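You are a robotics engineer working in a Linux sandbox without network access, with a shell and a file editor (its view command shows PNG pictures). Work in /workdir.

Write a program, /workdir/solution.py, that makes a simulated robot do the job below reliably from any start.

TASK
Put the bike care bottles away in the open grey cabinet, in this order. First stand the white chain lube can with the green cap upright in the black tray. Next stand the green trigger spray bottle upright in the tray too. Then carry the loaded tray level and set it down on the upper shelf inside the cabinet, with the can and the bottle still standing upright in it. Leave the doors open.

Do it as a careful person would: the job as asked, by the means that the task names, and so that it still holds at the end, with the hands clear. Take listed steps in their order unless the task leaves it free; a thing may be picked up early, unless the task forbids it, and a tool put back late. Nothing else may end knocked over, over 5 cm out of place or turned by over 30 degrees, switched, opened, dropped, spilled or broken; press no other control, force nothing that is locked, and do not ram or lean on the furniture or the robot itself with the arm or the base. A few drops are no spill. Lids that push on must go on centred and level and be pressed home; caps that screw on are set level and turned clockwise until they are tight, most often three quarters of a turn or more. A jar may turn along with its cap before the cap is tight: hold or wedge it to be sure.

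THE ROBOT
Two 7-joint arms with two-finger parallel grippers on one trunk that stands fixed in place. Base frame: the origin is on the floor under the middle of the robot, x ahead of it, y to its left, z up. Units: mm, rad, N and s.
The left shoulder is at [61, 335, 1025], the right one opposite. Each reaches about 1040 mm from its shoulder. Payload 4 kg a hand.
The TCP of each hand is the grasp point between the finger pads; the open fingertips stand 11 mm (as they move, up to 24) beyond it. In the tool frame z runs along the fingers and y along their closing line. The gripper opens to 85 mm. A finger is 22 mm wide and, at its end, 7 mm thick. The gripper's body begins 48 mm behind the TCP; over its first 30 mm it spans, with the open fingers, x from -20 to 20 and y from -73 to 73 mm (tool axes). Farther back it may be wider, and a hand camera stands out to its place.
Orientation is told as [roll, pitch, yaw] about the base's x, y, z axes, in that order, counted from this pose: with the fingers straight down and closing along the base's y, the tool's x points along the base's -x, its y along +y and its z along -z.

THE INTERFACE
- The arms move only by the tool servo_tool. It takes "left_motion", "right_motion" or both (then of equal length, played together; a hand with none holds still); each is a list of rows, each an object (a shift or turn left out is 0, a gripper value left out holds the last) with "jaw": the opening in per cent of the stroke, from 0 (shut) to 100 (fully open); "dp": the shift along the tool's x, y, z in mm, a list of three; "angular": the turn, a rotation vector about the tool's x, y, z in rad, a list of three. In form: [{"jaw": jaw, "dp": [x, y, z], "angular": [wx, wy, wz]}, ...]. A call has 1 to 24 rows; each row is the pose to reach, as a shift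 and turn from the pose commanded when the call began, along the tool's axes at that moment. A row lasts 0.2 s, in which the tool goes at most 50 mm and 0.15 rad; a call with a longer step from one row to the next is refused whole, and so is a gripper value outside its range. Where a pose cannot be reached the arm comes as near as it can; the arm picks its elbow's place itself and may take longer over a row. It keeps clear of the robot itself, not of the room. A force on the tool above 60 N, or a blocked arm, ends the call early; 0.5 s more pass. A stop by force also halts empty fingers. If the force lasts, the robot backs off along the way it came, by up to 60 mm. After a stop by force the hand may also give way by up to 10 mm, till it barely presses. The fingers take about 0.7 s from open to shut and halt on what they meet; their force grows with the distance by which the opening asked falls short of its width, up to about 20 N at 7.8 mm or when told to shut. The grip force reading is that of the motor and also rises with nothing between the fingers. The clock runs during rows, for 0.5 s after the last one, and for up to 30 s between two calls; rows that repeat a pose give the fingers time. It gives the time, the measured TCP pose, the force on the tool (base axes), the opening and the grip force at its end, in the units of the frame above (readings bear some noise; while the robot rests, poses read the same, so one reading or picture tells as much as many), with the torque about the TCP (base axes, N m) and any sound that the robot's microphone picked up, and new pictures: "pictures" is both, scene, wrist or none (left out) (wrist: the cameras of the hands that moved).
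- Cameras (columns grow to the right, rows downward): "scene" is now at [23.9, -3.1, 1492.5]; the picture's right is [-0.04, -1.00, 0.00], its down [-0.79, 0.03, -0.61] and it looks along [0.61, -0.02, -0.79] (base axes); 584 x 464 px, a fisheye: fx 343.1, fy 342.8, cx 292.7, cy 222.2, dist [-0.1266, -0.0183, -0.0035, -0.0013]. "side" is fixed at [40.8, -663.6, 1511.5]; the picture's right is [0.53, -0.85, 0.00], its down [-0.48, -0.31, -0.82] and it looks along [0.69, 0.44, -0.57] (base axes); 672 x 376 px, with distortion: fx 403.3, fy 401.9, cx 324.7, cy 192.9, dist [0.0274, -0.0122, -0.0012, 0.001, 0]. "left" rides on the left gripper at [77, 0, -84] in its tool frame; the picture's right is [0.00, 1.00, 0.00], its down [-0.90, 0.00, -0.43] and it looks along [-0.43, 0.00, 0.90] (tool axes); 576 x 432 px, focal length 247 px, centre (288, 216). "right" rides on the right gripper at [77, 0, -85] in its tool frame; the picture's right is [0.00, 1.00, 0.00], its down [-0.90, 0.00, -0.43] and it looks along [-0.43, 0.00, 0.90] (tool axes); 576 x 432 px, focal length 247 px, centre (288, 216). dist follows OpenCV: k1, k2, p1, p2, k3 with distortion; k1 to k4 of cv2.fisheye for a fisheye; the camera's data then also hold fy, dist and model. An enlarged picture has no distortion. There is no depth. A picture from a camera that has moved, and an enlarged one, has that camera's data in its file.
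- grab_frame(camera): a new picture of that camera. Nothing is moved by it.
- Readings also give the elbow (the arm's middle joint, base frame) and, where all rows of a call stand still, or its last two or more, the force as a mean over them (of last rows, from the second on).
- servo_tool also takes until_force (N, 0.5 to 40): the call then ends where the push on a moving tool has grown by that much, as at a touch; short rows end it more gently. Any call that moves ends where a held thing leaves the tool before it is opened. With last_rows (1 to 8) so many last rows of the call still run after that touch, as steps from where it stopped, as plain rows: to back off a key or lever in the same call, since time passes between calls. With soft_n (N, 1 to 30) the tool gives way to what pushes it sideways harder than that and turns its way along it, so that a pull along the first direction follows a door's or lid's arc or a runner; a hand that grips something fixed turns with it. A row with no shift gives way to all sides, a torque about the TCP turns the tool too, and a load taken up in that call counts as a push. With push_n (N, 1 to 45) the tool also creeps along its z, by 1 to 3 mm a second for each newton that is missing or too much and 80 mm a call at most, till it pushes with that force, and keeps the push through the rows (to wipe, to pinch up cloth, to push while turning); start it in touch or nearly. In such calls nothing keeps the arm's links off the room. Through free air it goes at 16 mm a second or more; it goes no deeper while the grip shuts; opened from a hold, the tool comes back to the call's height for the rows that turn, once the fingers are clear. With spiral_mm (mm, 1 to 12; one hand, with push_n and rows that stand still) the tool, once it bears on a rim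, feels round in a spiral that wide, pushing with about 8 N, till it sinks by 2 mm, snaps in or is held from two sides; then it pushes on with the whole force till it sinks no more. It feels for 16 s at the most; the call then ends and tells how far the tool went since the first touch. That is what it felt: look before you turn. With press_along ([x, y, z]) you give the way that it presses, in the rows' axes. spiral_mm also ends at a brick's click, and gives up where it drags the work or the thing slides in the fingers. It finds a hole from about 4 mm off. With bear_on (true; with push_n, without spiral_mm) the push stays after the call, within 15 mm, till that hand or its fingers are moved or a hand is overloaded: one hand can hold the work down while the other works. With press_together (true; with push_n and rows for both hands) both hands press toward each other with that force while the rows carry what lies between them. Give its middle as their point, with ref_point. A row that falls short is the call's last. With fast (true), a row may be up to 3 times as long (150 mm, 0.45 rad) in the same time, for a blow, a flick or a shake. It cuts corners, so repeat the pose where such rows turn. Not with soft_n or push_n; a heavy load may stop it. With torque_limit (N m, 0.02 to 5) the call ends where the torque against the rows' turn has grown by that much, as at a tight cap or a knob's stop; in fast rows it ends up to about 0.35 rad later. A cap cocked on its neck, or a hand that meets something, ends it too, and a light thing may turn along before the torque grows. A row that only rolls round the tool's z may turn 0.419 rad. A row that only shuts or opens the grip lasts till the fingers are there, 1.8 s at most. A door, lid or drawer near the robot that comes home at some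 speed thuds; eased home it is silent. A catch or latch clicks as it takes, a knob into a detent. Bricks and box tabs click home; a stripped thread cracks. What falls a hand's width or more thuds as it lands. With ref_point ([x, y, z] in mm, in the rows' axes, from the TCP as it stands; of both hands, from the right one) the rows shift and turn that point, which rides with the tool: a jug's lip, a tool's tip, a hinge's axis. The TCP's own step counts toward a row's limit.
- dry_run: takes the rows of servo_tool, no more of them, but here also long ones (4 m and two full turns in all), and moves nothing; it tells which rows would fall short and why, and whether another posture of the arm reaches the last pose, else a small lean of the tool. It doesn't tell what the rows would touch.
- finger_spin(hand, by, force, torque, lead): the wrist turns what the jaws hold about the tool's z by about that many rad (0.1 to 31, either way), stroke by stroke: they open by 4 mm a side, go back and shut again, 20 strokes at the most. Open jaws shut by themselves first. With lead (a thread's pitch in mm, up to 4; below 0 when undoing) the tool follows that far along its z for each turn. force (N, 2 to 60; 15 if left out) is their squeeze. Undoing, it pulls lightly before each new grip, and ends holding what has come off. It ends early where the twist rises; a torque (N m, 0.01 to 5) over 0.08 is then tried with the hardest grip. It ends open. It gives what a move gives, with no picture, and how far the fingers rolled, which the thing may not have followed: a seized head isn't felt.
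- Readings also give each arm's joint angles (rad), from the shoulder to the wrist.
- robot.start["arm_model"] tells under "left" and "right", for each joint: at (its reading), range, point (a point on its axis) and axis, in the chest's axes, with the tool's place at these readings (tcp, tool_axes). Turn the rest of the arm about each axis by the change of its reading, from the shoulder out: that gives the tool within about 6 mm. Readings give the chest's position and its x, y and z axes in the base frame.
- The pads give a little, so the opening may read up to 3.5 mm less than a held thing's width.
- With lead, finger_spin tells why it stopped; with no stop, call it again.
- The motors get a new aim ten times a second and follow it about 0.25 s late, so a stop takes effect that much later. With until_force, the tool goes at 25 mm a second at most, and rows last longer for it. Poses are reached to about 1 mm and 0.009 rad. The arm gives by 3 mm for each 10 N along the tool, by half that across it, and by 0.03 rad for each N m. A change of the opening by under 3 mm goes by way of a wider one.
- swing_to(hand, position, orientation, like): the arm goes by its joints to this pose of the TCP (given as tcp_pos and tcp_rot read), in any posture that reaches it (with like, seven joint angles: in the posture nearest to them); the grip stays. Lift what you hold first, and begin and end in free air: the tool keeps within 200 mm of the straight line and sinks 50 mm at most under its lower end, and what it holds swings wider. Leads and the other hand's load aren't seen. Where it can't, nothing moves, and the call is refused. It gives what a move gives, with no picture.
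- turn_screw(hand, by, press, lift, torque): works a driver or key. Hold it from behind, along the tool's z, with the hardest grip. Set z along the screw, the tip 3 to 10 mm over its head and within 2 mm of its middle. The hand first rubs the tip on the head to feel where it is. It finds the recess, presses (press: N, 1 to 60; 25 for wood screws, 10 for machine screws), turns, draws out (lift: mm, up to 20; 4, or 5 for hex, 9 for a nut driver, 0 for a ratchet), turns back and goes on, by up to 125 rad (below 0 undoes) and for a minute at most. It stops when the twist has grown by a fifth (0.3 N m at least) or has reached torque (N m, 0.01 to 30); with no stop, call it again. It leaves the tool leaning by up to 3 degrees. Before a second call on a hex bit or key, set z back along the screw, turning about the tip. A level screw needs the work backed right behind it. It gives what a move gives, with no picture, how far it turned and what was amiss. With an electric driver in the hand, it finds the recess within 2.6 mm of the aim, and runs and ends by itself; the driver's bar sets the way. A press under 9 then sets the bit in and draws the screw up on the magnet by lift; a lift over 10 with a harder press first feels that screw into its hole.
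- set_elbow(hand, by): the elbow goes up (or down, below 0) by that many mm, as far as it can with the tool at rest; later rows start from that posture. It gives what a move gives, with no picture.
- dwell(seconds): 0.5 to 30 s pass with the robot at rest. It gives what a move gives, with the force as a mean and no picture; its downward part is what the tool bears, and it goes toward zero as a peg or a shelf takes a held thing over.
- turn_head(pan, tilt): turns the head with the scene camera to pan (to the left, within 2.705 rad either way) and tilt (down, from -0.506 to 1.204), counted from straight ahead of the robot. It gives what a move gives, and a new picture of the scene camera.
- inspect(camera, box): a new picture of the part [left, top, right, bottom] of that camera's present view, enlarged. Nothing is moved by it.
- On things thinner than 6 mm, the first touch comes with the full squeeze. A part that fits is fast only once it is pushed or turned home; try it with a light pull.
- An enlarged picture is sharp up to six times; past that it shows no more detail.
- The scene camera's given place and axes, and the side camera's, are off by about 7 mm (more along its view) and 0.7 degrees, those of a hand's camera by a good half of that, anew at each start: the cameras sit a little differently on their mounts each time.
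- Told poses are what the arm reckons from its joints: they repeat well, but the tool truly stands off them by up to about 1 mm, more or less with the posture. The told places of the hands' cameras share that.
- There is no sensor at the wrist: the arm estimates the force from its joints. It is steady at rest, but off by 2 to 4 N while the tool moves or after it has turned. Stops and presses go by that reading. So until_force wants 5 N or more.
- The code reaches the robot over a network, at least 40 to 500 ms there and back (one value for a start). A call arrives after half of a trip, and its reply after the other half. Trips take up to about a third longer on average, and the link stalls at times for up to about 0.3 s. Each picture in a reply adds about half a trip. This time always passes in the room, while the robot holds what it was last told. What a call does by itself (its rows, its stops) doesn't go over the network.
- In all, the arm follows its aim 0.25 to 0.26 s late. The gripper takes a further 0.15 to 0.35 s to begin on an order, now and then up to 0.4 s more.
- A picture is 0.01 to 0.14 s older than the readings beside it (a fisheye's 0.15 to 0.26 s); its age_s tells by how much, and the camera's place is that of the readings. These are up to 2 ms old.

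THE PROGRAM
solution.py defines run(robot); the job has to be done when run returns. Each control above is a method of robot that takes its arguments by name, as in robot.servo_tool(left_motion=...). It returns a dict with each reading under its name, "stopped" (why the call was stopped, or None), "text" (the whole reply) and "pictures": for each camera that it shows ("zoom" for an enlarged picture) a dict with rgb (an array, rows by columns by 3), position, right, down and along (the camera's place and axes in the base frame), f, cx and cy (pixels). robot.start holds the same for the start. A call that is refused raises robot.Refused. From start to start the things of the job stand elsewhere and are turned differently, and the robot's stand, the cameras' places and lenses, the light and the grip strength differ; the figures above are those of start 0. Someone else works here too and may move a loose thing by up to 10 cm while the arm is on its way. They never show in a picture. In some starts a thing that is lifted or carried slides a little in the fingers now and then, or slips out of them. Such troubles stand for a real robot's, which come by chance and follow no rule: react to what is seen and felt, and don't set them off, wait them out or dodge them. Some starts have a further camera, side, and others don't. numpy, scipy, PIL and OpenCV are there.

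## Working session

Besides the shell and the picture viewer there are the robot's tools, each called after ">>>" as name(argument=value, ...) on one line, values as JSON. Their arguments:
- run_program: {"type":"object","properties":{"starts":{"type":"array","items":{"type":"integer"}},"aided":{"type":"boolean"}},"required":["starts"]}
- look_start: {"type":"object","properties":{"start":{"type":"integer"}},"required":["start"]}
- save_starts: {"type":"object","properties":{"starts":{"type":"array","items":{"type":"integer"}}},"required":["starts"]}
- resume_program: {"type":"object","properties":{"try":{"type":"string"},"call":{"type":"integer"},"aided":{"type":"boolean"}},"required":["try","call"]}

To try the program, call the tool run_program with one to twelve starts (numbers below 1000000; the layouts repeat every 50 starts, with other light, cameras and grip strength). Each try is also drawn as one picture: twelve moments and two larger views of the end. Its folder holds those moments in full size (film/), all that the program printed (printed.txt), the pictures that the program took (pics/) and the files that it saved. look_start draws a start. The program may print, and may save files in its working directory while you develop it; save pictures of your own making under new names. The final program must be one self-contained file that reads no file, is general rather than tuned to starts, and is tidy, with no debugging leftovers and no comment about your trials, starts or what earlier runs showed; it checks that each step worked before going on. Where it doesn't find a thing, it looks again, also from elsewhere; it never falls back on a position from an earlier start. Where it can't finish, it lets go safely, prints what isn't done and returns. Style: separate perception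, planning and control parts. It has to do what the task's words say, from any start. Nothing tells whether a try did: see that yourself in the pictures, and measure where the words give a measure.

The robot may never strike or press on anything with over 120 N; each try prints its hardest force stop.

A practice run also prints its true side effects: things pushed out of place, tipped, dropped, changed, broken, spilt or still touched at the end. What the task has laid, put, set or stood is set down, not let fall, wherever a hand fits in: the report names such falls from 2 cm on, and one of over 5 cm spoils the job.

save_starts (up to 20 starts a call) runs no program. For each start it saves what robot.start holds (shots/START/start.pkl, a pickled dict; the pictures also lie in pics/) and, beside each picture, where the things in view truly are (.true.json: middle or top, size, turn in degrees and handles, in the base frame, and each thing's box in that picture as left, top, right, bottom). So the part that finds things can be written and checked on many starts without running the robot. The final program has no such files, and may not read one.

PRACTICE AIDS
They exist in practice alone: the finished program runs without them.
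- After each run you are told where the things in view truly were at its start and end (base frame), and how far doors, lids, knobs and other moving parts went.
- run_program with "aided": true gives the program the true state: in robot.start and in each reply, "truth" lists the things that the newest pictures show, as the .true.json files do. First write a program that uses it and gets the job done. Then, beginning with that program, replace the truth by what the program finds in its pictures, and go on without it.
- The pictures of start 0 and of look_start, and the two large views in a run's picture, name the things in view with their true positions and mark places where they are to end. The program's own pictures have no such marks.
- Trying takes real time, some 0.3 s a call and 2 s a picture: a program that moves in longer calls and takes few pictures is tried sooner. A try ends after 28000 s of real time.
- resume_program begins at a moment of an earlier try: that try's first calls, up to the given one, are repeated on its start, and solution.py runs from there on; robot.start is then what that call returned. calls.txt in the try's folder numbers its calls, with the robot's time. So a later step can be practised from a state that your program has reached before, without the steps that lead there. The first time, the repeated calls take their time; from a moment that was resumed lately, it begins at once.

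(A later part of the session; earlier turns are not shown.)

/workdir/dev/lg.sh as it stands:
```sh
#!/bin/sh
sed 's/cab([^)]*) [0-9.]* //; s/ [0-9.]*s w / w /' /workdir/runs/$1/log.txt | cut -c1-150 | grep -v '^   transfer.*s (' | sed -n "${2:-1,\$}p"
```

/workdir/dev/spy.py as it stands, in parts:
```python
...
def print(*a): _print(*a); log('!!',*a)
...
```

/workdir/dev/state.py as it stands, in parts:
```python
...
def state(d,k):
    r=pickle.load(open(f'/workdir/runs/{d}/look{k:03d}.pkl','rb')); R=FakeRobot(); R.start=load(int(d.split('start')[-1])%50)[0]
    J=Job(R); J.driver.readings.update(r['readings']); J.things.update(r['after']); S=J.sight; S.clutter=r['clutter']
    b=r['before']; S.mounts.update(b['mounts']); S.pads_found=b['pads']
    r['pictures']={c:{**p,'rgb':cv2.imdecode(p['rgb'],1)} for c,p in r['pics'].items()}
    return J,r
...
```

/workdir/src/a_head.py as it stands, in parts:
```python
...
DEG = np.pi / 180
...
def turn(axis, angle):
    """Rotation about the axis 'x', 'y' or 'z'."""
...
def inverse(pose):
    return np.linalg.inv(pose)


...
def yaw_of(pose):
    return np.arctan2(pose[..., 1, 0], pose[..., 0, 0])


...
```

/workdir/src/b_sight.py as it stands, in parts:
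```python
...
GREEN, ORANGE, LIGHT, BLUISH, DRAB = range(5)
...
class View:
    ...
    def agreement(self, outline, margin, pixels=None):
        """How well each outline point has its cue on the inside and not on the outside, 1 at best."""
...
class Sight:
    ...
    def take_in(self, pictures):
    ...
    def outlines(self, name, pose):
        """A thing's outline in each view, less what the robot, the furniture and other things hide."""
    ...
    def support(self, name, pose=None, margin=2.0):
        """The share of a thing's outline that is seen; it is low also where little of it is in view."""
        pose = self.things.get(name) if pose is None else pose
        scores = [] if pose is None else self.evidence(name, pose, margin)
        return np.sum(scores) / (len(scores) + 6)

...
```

```bash
cd /workdir; sed -n 1,330p src/c_plan.py
```

```text
# ======================================================================================
# Planning
# ======================================================================================
# Every candidate motion gets a comfort: 1 where all clearances and joint limits have the room
# that is wished for, 0 where one of them has none.

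LINK_ROOM, HAND_ROOM, JOINT_ROOM = 36.0, 16.0, 0.22
SHOULDER_LIMIT, TORQUE_ROOM = 34.0, 4.0                     # N m
GOOD, DECENT, FAIR, BARE = 0.85, 0.62, 0.35, 0.15
TRAY_OPENING, WALL_THICK, CARRY_STANDOFF = 26.0, 8.0, 65.0
CARRY_SPLAY = 5.5 * DEG         # the hands lean outward beyond the walls, to stay clear of the load
CARRY_LIFT, ENTRY_LIFT = 18.0, 36.0        # how high the tray goes over the ground, and over the shelf's edge
# The way down the cabinet's front: the x of the tray's far rim, and the height of its foot.
DESCENT = ((-22.0, TOP_Z + CARRY_LIFT + 6), (-22.0, 825.0), (-4.0, 785.0), (-4.0, 625.0))
SHELF_PRISM = 1
EASY_POSTURE = np.array([-0.5, 0.5, -0.4, 1.6, 0.0, 0.0, 0.6])      # of either arm: elbow up and out, camera on top
HEAD, GAZE = np.array([24.0, 0.0, 1492.0]), np.array([-0.2, 0.0, 0.98])     # GAZE: past the fingers, in the tool frame

Grips = namedtuple("Grips", "tools costs opening width standoff")   # tools: in the thing's frame
Pick = namedtuple("Pick", "side joints grip")                       # joints: at the standoff
Route = namedtuple("Route", "poses comfort")                        # poses of the carried thing
Carry = namedtuple("Carry", "picks route")


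def can_grips():
    """Round the can's body, below its cap."""
    azimuth, dip = grid(np.arange(0, 360, 15) * DEG, np.array([15, 26]) * DEG)
    tools = turn("z", azimuth) @ shift(-4, 0, 96) @ pointing(0, dip)
    return Grips(tools, 0 * dip, STROKE, 66.0, 95.0)


def bottle_grips():
    """On the bottle's broad sides, from either end or up to well off its long axis."""
    end, offset, dip = grid([0, np.pi], np.arange(-45, 46, 7.5) * DEG, np.array([10, 16, 23]) * DEG)
    tools = turn("z", end + offset) @ shift(-3, 0, 78) @ pointing(0, dip)
    body = hand_balls(60.0)[FINGER_BALLS:]
    room = prism_distance(carried(tools, body[:, :3]), thing_prisms("bottle", np.eye(4))[2:]) - body[:, 3]
    clear = room.min(-1) > 12                               # of the trigger and the nozzle
    return Grips(tools[clear], 0.6 * np.abs(offset[clear]), STROKE, 58.0, 105.0)


def wall_grips(wall, lean, splay=0.0, flip=0.0, along=0.0):
    """Pinching a wall of the tray; wall counts quarter turns from the one at +y."""
    distance = np.where(np.asarray(wall) % 2, TRAY_WALL[0], TRAY_WALL[1])
    return (turn("z", wall * np.pi / 2) @ shift(along, distance, 24) @ turn("x", -WALL_SLOPE)
            @ turn("y", -lean) @ turn("x", -splay) @ pointing(0, np.pi / 2) @ turn("z", flip) @ shift(0, 0, -11))


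def rim_grips():
    """One hand on any wall of the empty tray."""
    wall, lean, flip = grid(range(4), np.arange(-50, 51, 12.5) * DEG, [0, np.pi])
    return Grips(wall_grips(wall, lean, flip=flip), 0.05 * (wall % 2), 34.0, WALL_THICK, 75.0)


def carry_grips(side, balance):
    """One hand on each long wall, at the load's centre of mass, leaning toward -x."""
    lean = np.arange(16, 49, 4) * DEG
    if side == "left":
        tools = wall_grips(0, lean, CARRY_SPLAY, 0.0, balance)
    else:
        tools = wall_grips(2, -lean, CARRY_SPLAY, np.pi, -balance)
    return Grips(tools, 0.1 * np.abs(lean - 26 * DEG), TRAY_OPENING, WALL_THICK, CARRY_STANDOFF)


def either_way(tray):
    return tray @ turn("z", np.array([0, np.pi]))


def tray_extent(yaw):
    """How far the turned tray reaches along x."""
    return TRAY_HALF[0] * np.abs(np.cos(yaw)) + TRAY_HALF[1] * np.abs(np.sin(yaw))


def edge_distance(points):
    """How far beyond the edge of the top each point of the cabinet's frame lies; below 0 over the top."""
    return (np.abs(points[..., :2] - [TOP_DEPTH / 2, 0]) - [TOP_DEPTH / 2, TOP_HALF]).max(-1)


def backed(tool, distance):
    return tool @ shift(0, 0, -distance)


def sampled(poses, step=30.0, angle=0.1):
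    """Closely spaced poses along the straight ways through a list of poses or stacks of them."""
    poses = np.broadcast_arrays(*poses)
    pieces = [poses[0][None]]
    for a, b in zip(poses, poses[1:]):
        distance, spin = gap(a, b)
        count = int(np.ceil(max(distance.max() / step, spin.max() / angle, 1)))
        pieces.append(between(a, b, np.arange(1, count + 1) / count))
    return np.concatenate(pieces)


def prism_distance(points, prisms):
    """The distance of each point (..., 3) from the nearest prism."""
    flat = points.reshape(-1, 3).T.astype(np.float32)
    nearest = np.full(flat.shape[1], np.inf, np.float32)
    for pose, half, radius in prisms:
        local = inverse(pose).astype(np.float32)
        over = np.abs(local[:3, :3] @ flat + local[:3, 3:]) - np.float32(half - [radius, radius, 0])[:, None]
        x, y, z = np.maximum(over, 0) ** 2
        nearest = np.minimum(nearest, np.maximum(np.sqrt(x + y) - np.float32(radius), 0) ** 2 + z)
    return np.sqrt(nearest).reshape(points.shape[:-1])


def ball_distance(points, centres, radii):
    """The distance of each point (..., P, 3) from the nearest of the balls (..., B, 3)."""
    nearest = np.full(points.shape[:-1], np.inf)
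    for i, radius in enumerate(radii):
        offset = points - centres[..., i, None, :]
        nearest = np.minimum(nearest, np.sqrt(np.einsum("...i,...i", offset, offset)) - radius)
    return nearest


GRIPS = {"can": can_grips(), "bottle": bottle_grips(), "tray": rim_grips()}
# Things are kept low, in case they slip: how high over the top each is moved, and how high it crosses the rim.
LIFT, RIM_LIFT = {"can": 20.0, "bottle": 20.0, "tray": 14.0}, 48.0
RIM_BERTH, STRETCH = 60.0, 170.0


class Planner:
    """Finds motions for one state of the robot and the room. It moves nothing."""

    def __init__(self, arms, joints, openings, things, clutter, failed):
        self.arms, self.joints, self.openings = arms, joints, openings
        self.failed, self.seed = failed, len(failed)            # for each setback, the picks that led to it
        self.things, self.clutter = things, clutter
        self.cabinet = things["cabinet"]
        base = np.eye(4)
        self.fixed = furniture_prisms(self.cabinet) + list(clutter) + [
            prism(base, (-95, 171), (-465, 465), (712, 741)),           # the robot's plate,
            prism(base, (-110, 110), (-110, 110), (0, 712), 110),       # its column,
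            prism(base, (-85, -25), (-30, 30), (741, 1400), 30),        # its neck
            prism(base, (-140, 75), (-110, 110), (1400, 1580), 90)]     # and its head
        self.posts = {side: prism(shift(*arm.shoulder[:2]), (-52, 52), (-52, 52), (741, 1075), 52)
                      for side, arm in arms.items()}

    def imagining(self, **things):
        """A planner for the same robot with some things standing elsewhere."""
        return Planner(self.arms, self.joints, self.openings, {**self.things, **things}, self.clutter, self.failed)

    # ---- judging postures and paths

    def loose_prisms(self, without=()):
        """The room that the loose things take up; one that is not found yet may be anywhere on the top."""
        if any(name not in self.things for name in WEIGHT):
            return [prism(self.cabinet, (0, TOP_DEPTH), (-TOP_HALF, TOP_HALF), (TOP_Z, TOP_Z + BOTTLE_HEIGHT))]
        return [p for name in WEIGHT if name not in without for p in thing_prisms(name, self.things[name])]

    def comfort(self, side, joints, opening, without=(), alone=False, berth=0.0):
        """Comfort of each posture.

        without names the things that are in hand. alone means that the other arm shares their weight and is
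        checked elsewhere. berth is extra room to keep from the loose things.
        """
        arm, other = self.arms[side], SIDES[side == "left"]
        centres, radii = arm.balls(joints, opening)
        room = np.minimum(prism_distance(centres, self.fixed + [self.posts[other]]),
                          prism_distance(centres, self.loose_prisms(without)) - berth)
        outer = centres[..., UPPER_ARM_BALLS + 4:, :]
        room[..., UPPER_ARM_BALLS + 4:] = np.minimum(room[..., UPPER_ARM_BALLS + 4:], np.minimum(
            prism_distance(outer, [self.posts[side]]), ball_distance(outer, centres[..., :4:2, :], radii[:4:2])))
        if not alone:
            far_centres, far_radii = self.arms[other].balls(self.joints[other], self.openings[other])
            room = np.minimum(room, ball_distance(centres, far_centres[::2], far_radii[::2] + 12))
        wished = np.where(np.arange(len(radii)) < len(LINK_BALLS) - 2, LINK_ROOM, HAND_ROOM)
        ratios = (room - radii) / wished
        ratios[..., len(LINK_BALLS):len(LINK_BALLS) + 2] += 0.6         # fingertips work close to things
        load = sum(WEIGHT[name] for name in without) / (2 if alone else 1)
        strength = (SHOULDER_LIMIT - arm.shoulder_torque(joints, load)) / TORQUE_ROOM
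        return np.minimum(np.minimum(ratios.min(-1), arm.slack(joints) / JOINT_ROOM), np.minimum(strength, 1.0))

    def reach_comfort(self, side, tools):
        """A quick upper bound on the comfort at tool poses, from where the wrist has to be."""
        arm = self.arms[side]
        wrist = arm.wrist_reach(tools)
        reach = length(wrist)
        forearm = np.stack([wrist, wrist - 55 * unit(wrist)]) + arm.shoulder
        room = np.minimum(*prism_distance(forearm, self.fixed)) - 48
        return np.minimum(np.minimum((reach - 243) / 65, (731 - reach) / 18), np.minimum(room / LINK_ROOM, 1.0))

    def load_comfort(self, name, poses, prisms):
        balls = thing_balls(name)
        room = prism_distance(carried(poses, balls[:, :3]), prisms) - balls[:, 3]
        return np.minimum(room.min(-1) / HAND_ROOM, 1.0)

    def trace(self, side, joints, tools):
        """The postures that servoing through the tool poses (T, N) leads to, and which ones get through."""
        path, through = [], np.ones(len(joints), bool)
        for tool in tools:
            following, met = self.arms[side].track(joints, tool, 2)
            through &= met & (np.abs(following - joints).max(-1) < 0.4)
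            path.append(joints := following)
        return np.array(path), through

    def follow(self, side, joints, tools, opening, without=(), alone=False):
        """The joint paths along tool poses (T, N), and the least comfort on each."""
        path, through = self.trace(side, joints, tools)
        comfort = np.full(len(joints), -1.0)
        if through.any():
            comfort[through] = self.comfort(side, path[:, through], opening, without, alone).min(0)
        return path, comfort

    def effort(self, side, joints):
        """A cost for postures far from the present and the easy one, near a failed one, or hard to swing to."""
        far = np.abs(joints - self.joints[side]) + np.abs(joints - EASY_POSTURE)
        tried = sum(np.exp(-length(joints - pick.joints)) for picks in self.failed for pick in picks if pick.side == side)
        return 0.012 * far.sum(-1) + 0.4 * tried + 0.2 * (1 - distinctness(joints))

    # ---- moving an empty hand

    def transit(self, side, goal):
        """Postures to swing through on the way to a goal posture, or None."""
        arm, start, rng = self.arms[side], self.joints[side], np.random.default_rng(self.seed)
        ends = np.array([start, goal])
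        for berth, count in ((45, 0), (45, 120), (20, 160), (0, 200), (0, 400)):
            scatter = rng.uniform(0.1, 0.7, (count, 1)) * rng.normal(size=(count, 7))
            stops = np.clip(start + rng.beta(0.6, 0.6, (count, 1)) * (goal - start) + scatter, arm.low + 0.3, arm.high - 0.3)
            stops = np.vstack([ends, stops[distinctness(stops) > 0.8]])
            firsts = np.flatnonzero(self.clear_swings(side, start, stops, ends, berth))
            lasts = np.flatnonzero(self.clear_swings(side, stops, goal, ends, berth))
            first, last = grid(firsts, lasts)
            ways = np.stack([stops[0 * first], stops[first], stops[last], stops[0 * last + 1]], 1)
            strides = length(np.diff(ways, axis=1))
            costs = (strides + 0.3 * (strides > 0)).sum(1)
            tried = best_first(-costs - 1.5 * rng.random(len(costs)) * (strides[:, 1] > 0), 200)
            clear = tried[self.clear_swings(side, ways[tried, 1], ways[tried, 2], ends, berth)]
            if len(clear):
                best = clear[costs[clear].argmin()]
                return list(ways[best, 1:][strides[best] > 0]) or [goal]
        return None

    def clear_swings(self, side, starts, goals, ends, berth):
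        """Which swings have room all the way; near the transit's ends, no more is asked than there is."""
        starts, goals = np.broadcast_arrays(starts, goals)
        at_ends = self.comfort(side, ends, self.openings[side], berth=berth)
        clear = np.ones(len(starts), bool)
        for steps in (4, 11, 47):
            if clear.any():
                path = np.linspace(starts[clear], goals[clear], steps)
                needed = np.minimum((at_ends - 0.1 + (1.5 + berth / 10) * length(path[..., None, :] - ends)).min(-1), 0.98)
                clear[clear] = (self.comfort(side, path, self.openings[side], berth=berth) >= needed).all(0)
        return clear

    def legs(self, side, way):
        """A transit cut into legs that get shorter toward its end, to look again after each."""
        corners = np.array([self.joints[side], *way])
        marks = np.linspace(0, len(way), 40 * len(way) + 1)
        path = np.array([np.interp(marks, np.arange(len(corners)), column) for column in corners.T]).T
        steps = length(np.diff(origin(self.arms[side].forward(path)[0]), axis=0))
        left = np.append(np.cumsum(steps[::-1])[::-1], 0)
        cuts = np.unique([1 + (np.abs(left - rest) - 200 * distinctness(path))[1:].argmin()
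                          for rest in (230, 110) if left[0] > rest + 70])
        kept = np.union1d(np.flatnonzero(marks % 1 == 0)[1:], cuts).astype(int)
        return [list(leg) for leg in np.split(path[kept], np.searchsorted(kept, cuts) + 1) if len(leg)]

    def retreat(self, side):
        """The tool pose to which a straight move takes the hand farthest from everything, or None."""
        arm, joints, opening = self.arms[side], self.joints[side], self.openings[side]
        tool = arm.forward(joints)[0]
        back, up, aside, out = grid([0, 60, 120, 180], [0, 50, 100], [-50, 0, 50], [0, 100])
        ends = self.cabinet @ shift(-back, aside, up) @ inverse(self.cabinet) @ backed(tool, out)
        path, through = self.trace(side, np.tile(joints, (len(ends), 1)), sampled([tool, ends], 20.0))
        comfort = self.comfort(side, path, opening)
        safe = through & (comfort.min(0) >= np.minimum(comfort[0] - 0.05, GOOD))
        score = self.comfort(side, path[-1], opening, berth=60.0) - (back + up + np.abs(aside) + out) / 2000
        return ends[np.where(safe, score, -np.inf).argmax()] if safe.any() else None

    def way_to_lookout(self, side, elsewhere=False):
        """The transit to a posture that leaves the head a free view while the hand's camera sees the top, or None."""
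        arm, outward = self.arms[side], 1 if side == "left" else -1
        joints = EASY_POSTURE + np.random.default_rng(self.seed).normal(0, 0.65, (12000, 7))
        joints = joints[arm.slack(joints) > 0.3]
        tools = arm.forward(joints)[0]
        view = origin(self.cabinet @ shift(200, 60 * outward, TOP_Z + 50)) - origin(tools)
        aim = np.arccos(np.clip((unit(view) * (tools[:, :3, :3] @ GAZE)).sum(1), -1, 1))
        aside = outward * origin(inverse(self.cabinet) @ tools)[:, 1]
        score = (-np.maximum(aim - 0.25, 0) - np.abs(length(view) - 560) / 1000 - np.maximum(400 - aside, 0) / 400
                 + 0.3 * tools[:, 2, 0] - 2 * self.effort(side, joints))
        if elsewhere:
            score -= gap(arm.forward(self.joints[side])[0], tools)[0] < 150
        keep = best_first(score, 300)
        joints, comfort = joints[keep], self.comfort(side, joints[keep], STROKE, berth=80.0)
        sights = carried(self.cabinet, origin(shift(*grid([0, 400], np.linspace(-340, 340, 5), [TOP_Z, TOP_Z + 200]))))
        centres, radii = arm.balls(joints, STROKE)
        hiding = np.array([blocked(HEAD, sights, np.column_stack([balls, radii + 25]), ()).mean() for balls in centres])
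        ranked = best_first(score[keep] + comfort - 3 * hiding, 4)
        return next(filter(None, (self.transit(side, joints[i]) for i in ranked if comfort[i] > FAIR)), None)

    # ---- picking a thing up and putting it down

    def approaches(self, side, name, grips, without=(), alone=False):
        """All ways into the grips: (grip's index, joints at the standoff, joints in the grip, comfort)."""
        tools = self.things[name] @ grips.tools
        usable = np.flatnonzero(self.reach_comfort(side, tools) > FAIR)
        index, ready = self.arms[side].postures(backed(tools[usable], grips.standoff))
        comfort = self.comfort(side, ready, grips.opening, without, alone)
        index, ready, comfort = usable[index][comfort > FAIR], ready[comfort > FAIR], comfort[comfort > FAIR]
        if not len(index):
            return index, ready, ready, comfort
        way_in = sampled([backed(tools[index], grips.standoff), tools[index]])
        path, on_way = self.follow(side, ready, way_in, grips.opening, (name, *without), alone)
        comfort = np.minimum(comfort, on_way)
        return tuple(a[comfort > FAIR] for a in (index, ready, path[-1], comfort))

    def rim_distance(self, poses):
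        """How far beside the tray each pose is."""
        return length(np.maximum(np.abs(origin(inverse(self.things["tray"]) @ poses)[..., :2]) - TRAY_HALF, 0))

    def hover_poses(self, name, goals, detour):
        """The lifted thing's poses (T, N) from above its start to above the goals, with a detour to the side."""
        first, last = at_height(self.things[name], TOP_Z), at_height(goals, TOP_Z)
        before = last
        if name == "bottle" and length(origin(first) - origin(last)).min() > 40:    # it comes in toward the can
            away = (origin(goals) - origin(self.things["can"])) * [1, 1, 0]
            before = from_parts(origin(last) + unit(away) * np.clip(105 - length(away), 0, 30)[:, None],
                                last[..., :3, :3])
        sideways = np.cross(unit(origin(before) - origin(first)), [0, 0, 1]) * detour
        middle = shift(*np.moveaxis(sideways, -1, 0)) @ between(first, before, [0.2, 0.8])
        poses = sampled([first, *middle, before, last])
        near = (name != "tray") * np.clip((RIM_BERTH + 30 - self.rim_distance(poses)) / 30, 0, 1)
        return raised(poses, LIFT[name] + near * (RIM_LIFT - LIFT[name]))

    def routes(self, side, name, joints, holds, goals, detour, least):
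        """The thing's poses, and the comfort of carrying it from each hold to the goal beside it and letting go."""
        hover, grips = self.hover_poses(name, goals, detour), GRIPS[name]
        poses = np.array(np.broadcast_arrays(self.things[name], *hover, goals))
        inland = -edge_distance(origin(inverse(self.cabinet) @ hover)).max(0)
        around = self.loose_prisms([name]) + self.fixed[2:5]
        comfort = np.min([self.reach_comfort(side, poses @ holds).min(0), np.maximum(inland / 40, FAIR + 0.05),
```

```bash
cd /workdir; sed -n 331,600p src/c_plan.py; cat src/d_control.py; cat dev/spy.py; dev/lg.sh 033_start116 | sed -n '1,/carry_tray/p' | tail -22
```

```text
                          self.load_comfort(name, hover, around).min(0) + 0.2], 0)
        live = np.flatnonzero(comfort > least)
        if len(live):
            tools = poses[:, live] @ holds[live]
            path, on_way = self.follow(side, joints[live], tools, grips.width, [name])
            way_out = sampled([tools[-1], backed(tools[-1], grips.standoff)])
            _, leaving = self.follow(side, path[-1], way_out, grips.opening, [name])
            comfort[live] = np.minimum(comfort[live], np.minimum(on_way, leaving))
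        return poses, comfort

    def best_route(self, side, name, joints, holds, goals, costs, least):
        """The best of the paired holds and goals: (its index, its route, its score), or None."""
        best = None
        costs = costs + 0.04 * gap(self.things[name], goals)[1]
        for detour in (0, 70, -70, 140, -140, 220, -220):
            poses, comfort = self.routes(side, name, joints, holds, goals, detour, least)
            score = np.where(comfort > least, comfort - costs - abs(detour) / 2000, -np.inf)
            i = score.argmax()
            if comfort[i] > least and (best is None or score[i] > best[2]):
                best = i, Route(poses[:, i], comfort[i]), score[i]
            if best and best[1].comfort > GOOD:
                break
        return best

    def transfer(self, name, goals):
        """The best pick from which the thing can be put at one of the goals: (pick, route), or None."""
        grips, options = GRIPS[name], []
        for side in SIDES:
            index, ready, holding, comfort = self.approaches(side, name, grips)
            costs = grips.costs[index] + self.effort(side, ready) + 1 - comfort
            pick, goal = grid(np.arange(len(index)), np.arange(len(goals)))
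            costs = costs[pick]
            bound = self.reach_comfort(side, raised(goals[goal], LIFT[name]) @ grips.tools[index[pick]])
            spin = gap(self.things[name], goals)[1][goal]
            variety = 0.15 * np.random.default_rng(self.seed).random(len(pick))
            keep = best_first(bound - costs - 0.04 * spin - variety, 260)
            keep = keep[bound[keep] > FAIR]
            pick, goal = pick[keep], goal[keep]
            found = len(keep) and self.best_route(side, name, holding[pick], grips.tools[index[pick]],
                                                  goals[goal], costs[keep], FAIR)
            if found:
                i, route, score = pick[found[0]], found[1], found[2]
                options.append((score, Pick(side, ready[i], grips.tools[index[i]]),
                                route._replace(comfort=min(route.comfort, comfort[i]))))
        return max(options, key=lambda option: option[0])[1:] if options else None

    def onward(self, side, name, hold, goals):
        """The route for a thing that is already in the hand, if need be to a goal turned a little; or None."""
        for yaws in ([0], [-7, 7], [-14, 14]):
            ends = np.concatenate([goals @ turn("z", yaw * DEG) for yaw in yaws])
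            found = self.best_route(side, name, np.tile(self.joints[side], (len(ends), 1)),
                                    np.tile(hold, (len(ends), 1, 1)), ends, np.zeros(len(ends)), BARE)
            if found:
                return found[1]
        return None

    def stopover(self, name, goals=None):
        """A transfer to a free spot on the top, with goals to one from which they can be reached; or None."""
        x, y, yaw = grid(np.arange(70, 321, 50), np.arange(-300, 301, 50), np.arange(0, 360, 30) * DEG)
        spots = self.cabinet @ placed(x, y, TOP_Z, yaw)
        spots = spots[prism_distance(origin(spots), self.loose_prisms([name])) > 90]
        for _ in range(12):
            plan = self.transfer(name, spots)
            if not plan:
                break
            spot = plan[1].poses[-1]
            further = plan if goals is None else self.imagining(**{name: spot}).transfer(name, goals)
            if further and further[1].comfort > DECENT:
                return plan
            distance, spin = gap(spot, spots)
            spots = spots[distance + 100 * spin > 110]
        return None

    def stretches(self, name, path):
        """A path cut into short stretches, one of which ends just before the tray's rim."""
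        distance, spin = gap(path[:-1], path[1:])
        gone = np.append(0, np.cumsum(np.maximum(distance, 100 * spin)))
        rim = gone[(self.rim_distance(path) > RIM_BERTH - 10) & (name != "tray")].max(initial=0)
        marks = [np.linspace(a, b, int((b - a) / STRETCH) + 2)[1:] for a, b in ((0, rim), (rim, gone[-1])) if b > a + 25]
        cuts = np.searchsorted(gone, np.concatenate([[], *marks])[:-1], "right")
        return np.split(path, cuts)

    def spot_nearby(self, name):
        """The held thing's pose, made level, above the nearest spot where it can stand on the top or in the tray."""
        pose, shifts = self.things[name], level_shifts(self.cabinet, 130, 5)
        poses = shift(*shifts.T) @ placed(*origin(pose), yaw_of(pose))
        balls, standing = thing_balls(name), at_height(poses, TOP_Z + TRAY_FLOOR)
        foot = balls[balls[:, 2] < 40]
        on_top = edge_distance(carried(inverse(self.cabinet) @ standing, foot[:, :3])) + foot[:, 3] < 0
        in_tray = np.abs(carried(inverse(self.things["tray"]) @ standing, foot[:, :3])[..., :2])
        inside = (in_tray + foot[:, 3:] < FLOOR_HALF).all((1, 2))
        room = np.where(inside, self.load_comfort(name, standing, self.loose_prisms([name, "tray"])),
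                        self.load_comfort(name, standing, self.loose_prisms([name])))
        return poses[(length(shifts) + 1000 * ~((room > 0.4) & on_top.all(1))).argmin()]

    # ---- carrying the tray in both hands

    def balance(self):
        """The x in the tray's frame at which it is pinched: the fingertips come to lie under its centre of mass."""
        places = [origin(inverse(self.things["tray"]) @ self.things[name])[0] for name in WEIGHT]
        return np.average(places, weights=list(WEIGHT.values())) - 4

    def firm_under(self, name, poses):
        """Whether a thing, if it were set down from each of these poses, would stand on the top or the shelf."""
        x, _, z = origin(inverse(self.cabinet) @ poses).T
        return x > np.where(z > TOP_Z - 100, 0, SHELF_FRONT) + (60 if name == "tray" else 20)

    def tray_ways(self, grips):
        """Likely ways (T, N) for the tray down the cabinet's front and onto the shelf, and a score for each."""
        y, yaw = grid(np.arange(-200, 261, 20), np.arange(-45, 46, 15) * DEG)
        descents = np.array([placed(x - tray_extent(yaw), y, z, yaw) for x, z in DESCENT])
        descents, down = self.promising(descents, grips, 0.25 * np.abs(yaw))
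        inset, y, yaw = grid([0, 8], np.arange(-220, 221, 15), np.array([-20, -10, 0, 10, 20, 30, 45]) * DEG)
        x = SHELF_FRONT + inset + tray_extent(yaw)
        entries = np.array([placed(-40, y, SHELF_Z + ENTRY_LIFT, yaw), placed(x - 30, y, SHELF_Z + CARRY_LIFT, yaw),
                            placed(x, y, SHELF_Z + CARRY_LIFT - 3, yaw), placed(x, y, SHELF_Z, yaw)])
        entries, inward = self.promising(entries, grips, 0.6 * np.abs(yaw) + 0.1 * (inset == 0))
        first, second = grid(np.arange(descents.shape[1]), np.arange(entries.shape[1]))
        ways = np.concatenate([descents[:, first], entries[:, second]])
        comfort = np.minimum(down[first], inward[second]).max(-1).min(-1)
        distance, spin = gap(descents[-1, first], entries[0, second])
        score = comfort - distance / 2500 - 0.1 * spin + 0.03 * np.random.default_rng(self.seed).random(len(comfort))
        return ways[:, comfort > 0], score[comfort > 0]

    def promising(self, stretches, grips, costs):
        """The best of some stretches (T, N) of the tray's way, and a rating for each hand's every grip."""
        stretches = self.cabinet @ stretches
        trays = sampled(list(stretches), 70.0)
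        around = [p for i, p in enumerate(self.fixed) if i != SHELF_PRISM]
        fit = np.minimum(self.load_comfort("tray", trays, around).min(0) + 0.4, 1.0)
        reach = np.stack([self.reach_comfort(side, trays[:, :, None] @ grips[side].tools).min(0)
                          for side in SIDES], 1)
        rating = np.minimum(reach, fit[:, None, None]) - costs[:, None, None]
        keep = best_first(rating.max(-1).min(-1) + 0.5 * rating.mean(-1).min(-1), 50)
        return stretches[:, keep], rating[keep]

    def carry(self, attempts=24, enough=GOOD):
        """Both hands' picks and the tray's route to the shelf, or None."""
        start = self.things["tray"]
        grips = {side: carry_grips(side, self.balance()) for side in SIDES}
        entries = {side: self.approaches(side, "tray", grips[side], LOAD, alone=True) for side in SIDES}
        if not all(len(entry[0]) for entry in entries.values()):
            return None
        best, (ways, scores) = None, self.tray_ways(grips)
        for _ in range(min(attempts, len(scores))):
            i = scores.argmax()
            found = self.paired([start, raised(start, CARRY_LIFT), *ways[:, i]], grips, entries)
            comfort = found.route.comfort if found else FAIR - 0.1
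            if found and (best is None or comfort > best.route.comfort):
                best = found
            if comfort > enough:
                break
            distance, spin = gap(ways[:, i, None], ways)
            scores -= 0.5 * (1 - comfort) * np.exp(-distance / 60 - spin / 0.2).mean(0)     # like ways fare alike
            scores[i] = -np.inf
        return best

    def paired(self, poses, grips, entries):
        """The pair of picks that takes the tray through the poses most comfortably, or None."""
        trays, tracks = sampled(poses), {}
        for side in SIDES:
            index, ready, holding, comfort = entries[side]
            tools = trays[:, None] @ grips[side].tools[index]
            tools = np.concatenate([tools, sampled([tools[-1], backed(tools[-1], grips[side].standoff)])[1:]])
            path, on_way = self.follow(side, holding, tools, grips[side].opening, WEIGHT, alone=True)
            comfort = np.minimum(np.minimum(comfort, on_way), self.links_comfort(side, path[:len(trays)], trays))
            score = comfort - grips[side].costs[index] - 0.5 * self.effort(side, ready)
            keep = [i for i in best_first(score, 8) if comfort[i] > FAIR]
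            if not keep:
                return None
            tracks[side] = keep, comfort[keep], score[keep], self.arms[side].balls(path[:, keep], grips[side].opening)
        (_, left_comfort, left_score, (left, radii)), (_, right_comfort, right_score, (right, _)) = tracks.values()
        left, right = np.broadcast_arrays(left[:, :, None], right[:, None])
        apart = np.minimum((ball_distance(left, right, radii) - radii).min((0, -1)) / LINK_ROOM, 1.0)
        comfort = np.minimum(np.minimum.outer(left_comfort, right_comfort), apart)
        pair = np.unravel_index((comfort + 0.5 * np.add.outer(left_score, right_score)).argmax(), comfort.shape)
        if comfort[pair] <= FAIR:
            return None
        picks = {}
        for side, k in zip(SIDES, pair):
            i = tracks[side][0][k]
            picks[side] = Pick(side, entries[side][1][i], grips[side].tools[entries[side][0][i]])
        return Carry(picks, Route(poses, comfort[pair]))

    def links_comfort(self, side, path, trays):
        """How well the arm's links keep clear of what stands in the tray, along joint paths (T, N)."""
        centres, radii = self.arms[side].balls(path, TRAY_OPENING)
        links = slice(len(LINK_BALLS) - 2)
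        as_at_start = carried((self.things["tray"] @ inverse(trays))[:, None], centres[..., links, :])
        return (prism_distance(as_at_start, self.loose_prisms(["tray"])) - radii[links]).min((0, -1)) / LINK_ROOM

    # ---- where the tray is loaded

    def loading_places(self):
        """Tray poses near the front of the top, the most promising first, and no two much alike."""
        x, y, yaw = grid(np.arange(105, 266, 20), np.arange(-160, 241, 20), np.arange(-30, 46, 15) * DEG)
        places = np.concatenate([self.things["tray"][None], self.cabinet @ placed(x, y, TOP_Z, yaw)])
        local = inverse(self.cabinet) @ places
        balls = thing_balls("tray")
        room = (prism_distance(carried(places, balls[:, :3]), self.loose_prisms(["tray"])) - balls[:, 3]).min(-1)
        distance, spin = gap(self.things["tray"], places)
        reach = np.min([self.reach_comfort(side, raised(places, CARRY_LIFT)[:, None] @ carry_grips(side, 0.0).tools[2:6])
                        for side in SIDES], (0, 2))
        score = (np.minimum(room / 50, reach) - 0.25 * np.abs(yaw_of(local)) - origin(local)[:, 0] / 1000
                 - np.abs(origin(local)[:, 1] - 50) / 1200 - distance / 4000 - 0.03 * spin)
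        score[0] += 0.35
        usable = (room > 22) & (reach > FAIR)
        while usable.any():
            place = places[np.where(usable, score, -np.inf).argmax()]
            distance, spin = gap(place, places)
            usable &= distance + 150 * spin > 55
            yield place

    def seats(self, name):
        """The poses in which the can may stand in the tray's far half, or the bottle before it."""
        tray = self.things["tray"]
        if name == "can":
            return tray @ placed(CAN_SEAT, 0, TRAY_FLOOR, np.arange(0, 360, 15) * DEG)
        can_front = origin(inverse(tray) @ self.things["can"])[0] - CAN_RADIUS
        return tray @ placed((can_front - FLOOR_HALF[0]) / 2, 0, TRAY_FLOOR, np.array([0, np.pi]))

    def loading_place(self):
        """The best tray pose found from which the rest of the job can be done, or None."""
        rated = []
        for place in itertools.islice(self.loading_places(), 10):
            rated.append((self.rate_place(place), place))
            if rated[-1][0] > DECENT:
                break
        comfort, place = max(rated, key=lambda pair: pair[0], default=(0, None))
        return place if comfort > FAIR else None

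    def rate_place(self, place):
        """The least comfort of bringing the tray to a place, loading it there and gripping it."""
        planner, comfort = self, 1.0
        for name in ("tray", *LOAD):
            goals = either_way(place) if name == "tray" else planner.seats(name)
            if name != "tray" or not np.allclose(place, self.things["tray"]):
                plan = planner.transfer(name, goals)
                if not plan and name == "tray":
                    return 0.0
                comfort = min(comfort, plan[1].comfort if plan else FAIR + 0.01)      # it would take a stopover
            planner = planner.imagining(**{name: goals[0]})
        carry = planner.carry(12, min(comfort, DECENT))
        return min(comfort, carry.route.comfort) if carry else 0.0
# ======================================================================================
# Control
# ======================================================================================

STEADY, GENTLE, CREEP = 24.0, 12.0, 2.5     # mm in one row of the servo
TURN_PER_MM, MAX_ROWS = 0.0035, 24


def eased(count):
    """Fractions of a move for this many rows, which begin and end slowly."""
    row = np.arange(count)
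    speed = np.minimum(np.minimum(row + 1, count - row) / 3, 1)
    return np.cumsum(speed) / speed.sum()


class Driver:
    """Moves the robot and keeps its latest readings."""

    def __init__(self, robot):
        self.robot = robot
        self.readings = dict(robot.start)
        self.arms = {side: Arm(robot.start, side) for side in SIDES}
        self.aims = {side: self.pose(side) for side in SIDES}       # the commanded poses, from which rows count

    def call(self, control, **arguments):
        reply = getattr(self.robot, control)(**arguments)
        self.readings.update(reply)
        return reply

    def pose(self, side):
        rotation = Rotation.from_euler("xyz", self.readings[f"{side}_tcp_rot"]).as_matrix()
        return from_parts(self.readings[f"{side}_tcp_pos"], rotation @ TOOL_DOWN)

    def joints(self, side):
        return np.array(self.readings[f"{side}_joint angles"])

    def opening(self, side):
        return float(np.clip(self.readings[f"{side}_grip_width"], 0, STROKE))

    def set_jaws(self, openings):
        """Open or shut the hands; an opening of 0 grips with the full force."""
        self.call("servo_tool", **{f"{side}_motion": [{"jaw": min(100 * opening / STROKE, 100.0)}]
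                                   for side, opening in openings.items()})
        for side, opening in openings.items():
            if opening:                                     # a free hand stands where it is commanded to
                self.aims[side] = self.pose(side)

    def servo(self, aims, until_force):
        """Play rows that command these poses. Returns why they were stopped, if they were."""
        arguments = {"until_force": until_force} if until_force else {}
        for side, poses in aims.items():
            steps = inverse(self.aims[side]) @ poses
            arguments[f"{side}_motion"] = [{"dp": move.tolist(), "angular": spin.tolist()}
                                           for move, spin in zip(origin(steps), rotation_vector(steps))]
        stopped = self.call("servo_tool", **arguments)["stopped"]
        missed = max(gap(self.pose(side), poses[-1])[0] for side, poses in aims.items())
        if missed > 18 and not stopped:
            stopped = f"it fell {missed:.0f} mm short"
        for side, poses in aims.items():
            self.aims[side] = self.pose(side) if stopped else poses[-1]
        return stopped

    def glide(self, paths, pace, until_force=None):
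        """Servo the hands together through their tool poses. Tells whether a touch stopped them."""
        gives = {side: inverse(self.pose(side)) @ self.aims[side] for side in paths}
        poses = np.stack([np.array([self.pose(side), *path]) @ gives[side] for side, path in paths.items()], 1)
        distance, spin = gap(poses[:-1], poses[1:])
        marks = np.append(0, np.cumsum(np.maximum(distance, spin / TURN_PER_MM).max(1) / pace + 1e-6))
        calls = int(np.ceil(marks[-1] / (MAX_ROWS - 2)))
        share = marks[-1] / calls
        for done in range(calls):
            places = np.interp((done + eased(int(np.ceil(share)) + 2)) * share, marks, np.arange(len(marks)))
            pieces = np.minimum(places.astype(int), len(marks) - 2)
            stops = np.stack([between(poses[i], poses[i + 1], place - i) for i, place in zip(pieces, places)], 1)
            stopped = self.servo(dict(zip(paths, stops)), until_force)
            if stopped and until_force:
                return True
            if stopped:
                raise Setback(f"a move ended early ({stopped})")
        return False

    def swing(self, side, postures):
        """Go by the joints through these postures, in pieces along which the tool stays near a line."""
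        arm = self.arms[side]
        pending = list(postures)
        while pending:
            start, goal = self.joints(side), pending[0]
            tools = arm.forward(np.linspace(start, goal, 12))[0]
            bow = origin(tools) - np.linspace(origin(tools[0]), origin(tools[-1]), 12)
            if length(bow).max() < 70 and bow[:, 2].min() > -20 and self.swing_once(side, tools[-1], goal):
                pending.pop(0)
            elif length(goal - start) > 0.3 and len(pending) < 12:
                halts = start + np.array([0.5, 0.4, 0.6, 0.3, 0.7])[:, None] * (goal - start)
                pending.insert(0, halts[distinctness(halts).argmax()])
            else:
                raise Setback("the arm finds no way to swing")

    def swing_once(self, side, tool, joints):
        orientation = Rotation.from_matrix(tool[:3, :3] @ TOOL_DOWN).as_euler("xyz")
        try:
            reply = self.call("swing_to", hand=side, position=origin(tool).tolist(),
                              orientation=orientation.tolist(), like=joints.tolist())
        except self.robot.Refused:
            return False
        self.aims[side] = self.pose(side) if reply["stopped"] else tool
        if reply["stopped"] or length(self.joints(side) - joints) > 0.5:
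            raise Setback(f"a swing went astray ({reply['stopped']})")
        return True
# dev only: records looks and logs
import pickle,time
np.set_printoptions(precision=1,suppress=True,linewidth=200)
def desc(T,C=np.eye(4)):
    T=inverse(C)@T; return '(%.0f %.0f %.0f %.0f t%.0f)'%(*origin(T),yaw_of(T)/DEG,tilt_of(T)/DEG)
LOG=[]
def log(*a):
    open('log.txt','a').write(' '.join(map(str,a))+'\n')
_digest=Sight.digest
def digest(self,pictures,held):
    d=self.driver; guess=dict(self.things); t=time.process_time()
    before=dict(known=dict(self.known),cov=self.covariance.copy(),mounts=dict(self.mounts),pads=set(self.pads_found))
    _digest(self,pictures,held); LOG.append(0); C=self.things['cabinet']
    pics={c:{**p,'rgb':cv2.imencode('.jpg',p['rgb'],[cv2.IMWRITE_JPEG_QUALITY,97,cv2.IMWRITE_JPEG_SAMPLING_FACTOR,cv2.IMWRITE_JPEG_SAMPLING_FACTOR_444])[1]} for c,p in pictures.items()}
    pickle.dump(dict(pics=pics,guess=guess,after=dict(self.things),held=list(held),before=before,clutter=self.clutter,readings={k:v for k,v in d.readings.items() if k not in('pictures','text','truth')}),open('look%03d.pkl'%len(LOG),'wb'))
    log('%3d t%.0f %.1fs'%(len(LOG),d.readings['t'],time.process_time()-t),'w %.0f %.0f'%(d.opening('left'),d.opening('right')),*['%s%s%s %.2f'%(n[:3],'*' if n in held else '',desc(self.things[n],C if n!='cabinet' else np.eye(4)),self.support(n)) for n in self.things])
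Sight.digest=digest
def wrap(cls,name,show=lambda a,r:''):
    f=getattr(cls,name)
    def g(self,*a,**k):
        if cls is Job: log('>',name,*[x for x in a if isinstance(x,str)])
        t=time.process_time(); r=f(self,*a,**k)
        if cls is not Job: log('  ',name,'%.1fs'%(time.process_time()-t),show(self,a,r))
        return r
    setattr(cls,name,g)
for n in('survey','move','set_aside','take','carry_tray','let_go','withdraw','release','bear'): wrap(Job,n)
wrap(Planner,'loading_place',lambda s,a,r: r is not None and desc(r,s.cabinet))
wrap(Planner,'carry',lambda s,a,r: r and ('%.2f'%r.route.comfort,desc(r.route.poses[-1],s.cabinet)))
wrap(Planner,'transfer',lambda s,a,r: r and (a[0],r[0].side,'%.2f'%r[1].comfort))
_print=print
def print(*a): _print(*a); log('!!',*a)
_check=Job.check_hold
def check(self):
    r=_check(self)
    if abs(r)>4: print('   slid',self.held,'%.0f'%r,'look',len(LOG))
    return r
Job.check_hold=check
_call=Driver.call
def call(self,control,**k):
    j0={s:self.joints(s) for s in SIDES}
    r=_call(self,control,**k)
    if control=='swing_to':
        j=self.joints(k['hand']); e=length(j-np.array(k['like']))
        open('swings.txt','a').write(' '.join('%.3f'%x for x in [e,*j0[k['hand']],*k['like'],*j])+'\n')
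        if e>0.2 or r.get('stopped'): log('   swing off %.2f'%e,k['hand'],'from',np.round(j0[k['hand']],2).tolist(),'like',np.round(k['like'],2).tolist(),'got',np.round(j,2).tolist(),r['text'][:300].replace('\n',' | '))
    if r.get('stopped') and not k.get('until_force'): log('   stopped',control,r['stopped'])
    if 'thud' in r['text'] or 'sound' in r['text']: log('   sound',[l for l in r['text'].split('\n') if 'thud' in l or 'sound' in l])
    return r
Driver.call=call
> let_go
 30 t152 w 85 47 tra(106 60 900 1 t0) 0.94 can(153 61 904 0 t0) 0.94 bot*(189 -99 901 -179 t2) 0.80
!!    slid bottle 38 look 30
 31 t154 w 85 85 tra(106 60 900 0 t0) 0.93 can(153 61 904 0 t0) 0.94 bot(194 -96 900 -179 t0) 0.83
> survey
 32 t164 w 85 85 tra(106 60 900 1 t0) 0.93 can(153 60 904 0 t0) 0.93 bot(194 -95 900 -179 t0) 0.87
> move bottle
 33 t169 w 85 85 tra(106 60 900 0 t0) 0.95 can(153 61 904 0 t0) 0.92 bot(194 -95 900 -179 t0) 0.86
 34 t171 w 85 85 tra(106 60 900 1 t0) 0.95 can(153 60 904 0 t0) 0.92 bot(193 -95 900 -179 t0) 0.87
 35 t173 w 85 85 tra(107 60 900 1 t0) 0.85 can(153 60 904 0 t0) 0.92 bot(194 -95 900 -179 t0) 0.89
> take bottle
 36 t176 w 85 85 tra(107 60 900 1 t0) 0.91 can(153 61 904 0 t0) 0.92 bot(194 -95 900 -179 t0) 0.88
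 37 t179 w 85 85 tra(107 60 900 1 t0) 0.94 can(153 60 904 0 t0) 0.93 bot(194 -96 900 -179 t0) 0.85
 38 t182 w 85 68 tra(107 60 900 1 t0) 0.95 can(154 61 904 0 t0) 0.93 bot*(196 -93 921 -175 t0) 0.85
 39 t187 w 85 66 tra(106 60 900 0 t0) 0.93 can(153 60 904 0 t0) 0.93 bot*(85 -77 947 -174 t1) 0.87
 40 t190 w 85 66 tra(107 60 900 0 t0) 0.91 can(153 60 904 0 t0) 0.95 bot*(27 -20 949 -178 t0) 0.86
 41 t194 w 85 66 tra(107 61 900 1 t0) 0.90 can(153 61 904 0 t0) 0.95 bot*(70 59 948 -180 t0) 0.80
 42 t201 w 85 66 tra(107 61 900 0 t0) 0.87 can(153 61 904 0 t0) 0.95 bot*(70 59 905 -179 t0) 0.86
> release
> survey
 43 t214 w 85 85 tra(106 60 900 1 t0) 0.82 can(153 60 904 0 t0) 0.94 bot(69 59 904 -178 t0) 0.74
> carry_tray
```

```bash
cd /workdir; cat dev/state.py; cat dev/see.py; ls runs | tail -30; ls runs/033_start116 | head -20
```

```text
import sys,os; sys.path.insert(0,'/workdir')
from mont import mont
for f in ('src/a_head.py','dev/tr.py','src/b_sight.py','src/c_plan.py','src/d_control.py','src/e_job.py'): exec(compile(open('/workdir/'+f).read(),f,'exec'))
class FakeRobot: pass
def state(d,k):
    r=pickle.load(open(f'/workdir/runs/{d}/look{k:03d}.pkl','rb')); R=FakeRobot(); R.start=load(int(d.split('start')[-1])%50)[0]
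    J=Job(R); J.driver.readings.update(r['readings']); J.things.update(r['after']); S=J.sight; S.clutter=r['clutter']
    b=r['before']; S.mounts.update(b['mounts']); S.pads_found=b['pads']
    r['pictures']={c:{**p,'rgb':cv2.imdecode(p['rgb'],1)} for c,p in r['pics'].items()}
    return J,r
def redo(d,k):
    J,r=state(d,k); S=J.sight; S.things.clear(); S.things.update(r['guess']); S.known=r['before']['known']; S.covariance=r['before']['cov']
    S.digest(r['pictures'],r['held']); return J,r
exec('def overlay'+open('/workdir/dev/replay.py').read().split('def overlay')[1].split('def err')[0])
"""python dev/see.py RUN cam scale looks... -> v/o1.png"""
exec(open('/workdir/dev/state.py').read())
from PIL import Image
d,cams,scale=sys.argv[1],sys.argv[2].split(','),float(sys.argv[3]); rows=[]
for cam in cams:
    ims=[]
    for k in sys.argv[4:]:
        J,r=redo(d,int(k)); ims.append(overlay(J.sight,cam,scale))
        if cam!='scene':
            for n in WEIGHT:
                h=inverse(J.things[n])@J.driver.pose(cam)
                if length(origin(h))<170: print(k,cam,n,'tcp',origin(h),'az %.0f dip %.0f'%(np.arctan2(h[1,2],h[0,2])/DEG,-np.arcsin(h[2,2])/DEG),'w %.1f'%J.driver.opening(cam),'F',J.driver.readings[cam+'_contact_force'],J.driver.readings[cam+'_finger_force'])
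    rows.append(np.hstack(ims))
w=max(r.shape[1] for r in rows)
Image.fromarray(np.vstack([np.pad(r,((0,0),(0,w-r.shape[1]),(0,0))) for r in rows])).save('/workdir/v/o1.png')
025_start104
026_start101
027_start101
028_start104
029_start104
030_start104
031_start105
031_start106
031_start107
031_start108
031_start109
031_start110
032_start103
032_start111
032_start112
032_start113
032_start114
032_start116
032_start117
032_start118
032_start131
032_start132
032_start135
032_start137
033_start111
033_start113
033_start114
033_start116
033_start135
033_start137
calls.txt
film
film.png
log.txt
look001.pkl
look002.pkl
look003.pkl
look004.pkl
look005.pkl
look006.pkl
look007.pkl
look008.pkl
look009.pkl
look010.pkl
look011.pkl
look012.pkl
look013.pkl
look014.pkl
look015.pkl
look016.pkl
```

```bash
cd /workdir; cat > /tmp/flip.py <<'E'
exec(open('/workdir/dev/state.py').read())
import glob
for d in sys.argv[1:]:
    n=len(glob.glob(f'/workdir/runs/{d}/look*.pkl')); out=[]
    for k in range(1,n+1):
        J,r=state(d,k); S=J.sight
        if 'bottle' not in S.things or 'bottle' in r['held']: continue
        S.take_in(r['pictures'])
        p=S.things['bottle']; q=p@turn('z',np.pi)
        def orange(p):
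            e=[view.agreement(o,3.0)[0][o.cues==ORANGE] for view,o in S.outlines('bottle',p)]
            e=np.concatenate(e); return (e-0.3).sum(),len(e)
        a,b=orange(p),orange(q)
        out.append('%d:%.0f[%.2f %.2f|%.0f %.0f]'%(k,yaw_of(inverse(S.things['cabinet'])@p)/DEG,S.support('bottle',p,3.0),S.support('bottle',q,3.0),a[0],b[0]))
    print(d,' '.join(out))
E
OMP_NUM_THREADS=1 python /tmp/flip.py 033_start116 033_start135 031_start105
```

```text
033_start116 2:151[0.86 0.66|107 10] 3:151[0.88 0.72|72 12] 4:151[0.87 0.70|73 13] 5:151[0.86 0.69|71 13] 6:151[0.87 0.70|73 13] 7:151[0.87 0.70|73 13] 8:151[0.86 0.70|72 13] 9:151[0.85 0.66|72 13] 10:151[0.83 0.62|73 13] 11:151[0.84 0.64|71 12] 12:151[0.89 0.69|108 12] 13:151[0.90 0.69|113 12] 14:151[0.88 0.74|72 12] 15:151[0.87 0.72|72 13] 16:151[0.87 0.72|72 12] 17:151[0.87 0.70|72 12] 18:152[0.87 0.72|73 13] 19:151[0.87 0.72|74 13] 20:151[0.88 0.71|94 17] 21:152[0.86 0.71|73 12] 22:151[0.88 0.68|107 12] 23:151[0.89 0.69|109 11] 24:151[0.88 0.68|107 10] 25:151[0.91 0.73|101 12] 26:150[0.90 0.72|92 12] 27:150[0.86 0.73|82 16] 31:-179[0.85 0.67|97 10] 32:-179[0.87 0.61|106 4] 33:-179[0.86 0.67|70 4] 34:-179[0.87 0.69|71 4] 35:-179[0.89 0.69|100 9] 36:-179[0.89 0.68|93 8] 37:-179[0.86 0.68|86 11] 43:-178[0.73 0.65|58 5] 44:3[0.75 0.68|9 25] 45:3[0.73 0.67|9 25] 46:2[0.69 0.74|11 65] 47:2[0.74 0.74|6 29] 48:2[0.78 0.71|8 24] 49:3[0.76 0.71|9 26] 50:-178[0.82 0.63|32 -2] 51:-178[0.82 0.63|32 -2] 52:-178[0.82 0.63|69 5] 53:-178[0.77 0.63|32 4] 54:-178[0.78 0.66|32 4] 55:-178[0.78 0.68|31 4] 56:-178[0.81 0.73|32 4] 57:-178[0.81 0.73|31 4] 58:-178[0.84 0.77|32 3] 59:-178[0.83 0.75|31 4] 60:-178[0.84 0.74|31 4] 64:-179[0.66 0.62|22 1] 65:-179[0.73 0.69|21 -2]
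033_start135 1:-16[0.91 0.64|24 -2] 2:-17[0.79 0.55|49 -15] 3:-16[0.80 0.63|38 4] 4:-16[0.77 0.46|18 -17] 5:-16[0.82 0.57|39 -7] 6:-16[0.82 0.57|35 -8] 7:-16[0.85 0.58|35 -9] 8:-16[0.84 0.58|37 -8] 9:-16[0.88 0.52|19 -15] 10:-16[0.86 0.49|19 -11] 11:-16[0.83 0.49|18 -10] 12:-16[0.84 0.46|16 -14] 13:-16[0.86 0.62|51 -7] 14:-16[0.89 0.63|56 -6] 15:-16[0.88 0.65|46 -2] 16:-16[0.88 0.68|25 -3] 17:-16[0.87 0.68|25 -3] 18:-15[0.85 0.65|26 -3] 19:-16[0.84 0.65|25 -3] 20:-16[0.85 0.65|37 1] 21:-16[0.81 0.59|44 0] 22:-16[0.84 0.64|25 -5] 23:-16[0.85 0.61|49 -7] 24:-16[0.80 0.48|41 -7] 25:-13[0.84 0.59|41 -7] 26:-13[0.86 0.63|45 1] 27:-13[0.87 0.63|46 6] 28:-13[0.81 0.63|34 2] 34:-16[0.77 0.50|39 -21] 35:-16[0.78 0.53|17 -16] 36:-16[0.78 0.56|13 -17] 37:-16[0.77 0.57|13 -17] 38:-16[0.81 0.77|6 0] 39:-16[0.82 0.66|8 -2] 40:-16[0.84 0.67|12 -6] 41:-16[0.86 0.65|12 -6] 42:-16[0.84 0.60|12 -6] 47:1[0.60 0.47|5 -7] 48:-0[0.69 0.54|23 -3]
031_start105 1:24[0.57 0.64|3 2] 2:21[0.74 0.53|52 -15] 3:22[0.79 0.72|26 2] 4:23[0.79 0.71|24 0] 5:23[0.81 0.64|35 1] 6:23[0.78 0.62|26 -5] 7:23[0.75 0.60|28 1] 8:23[0.74 0.56|27 -1] 9:21[0.84 0.59|68 -12] 10:21[0.87 0.63|39 -12] 11:21[0.89 0.58|39 -12] 12:21[0.89 0.58|40 -12] 13:21[0.89 0.58|39 -12] 14:21[0.87 0.57|40 -13] 15:21[0.89 0.60|39 -12] 16:21[0.88 0.59|40 -12] 17:21[0.81 0.56|65 -13] 18:20[0.82 0.62|59 -3] 19:20[0.81 0.61|56 -2] 20:20[0.85 0.62|81 1] 26:-0[0.85 0.51|76 -14] 27:-0[0.82 0.50|40 -11] 28:-0[0.83 0.53|45 -11] 29:-0[0.87 0.59|40 -11] 30:-0[0.87 0.65|11 -7] 31:-0[0.87 0.67|11 -6] 32:-0[0.86 0.69|11 -7] 36:-2[0.58 0.44|3 -11] 37:0[0.67 0.52|14 -7]
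```

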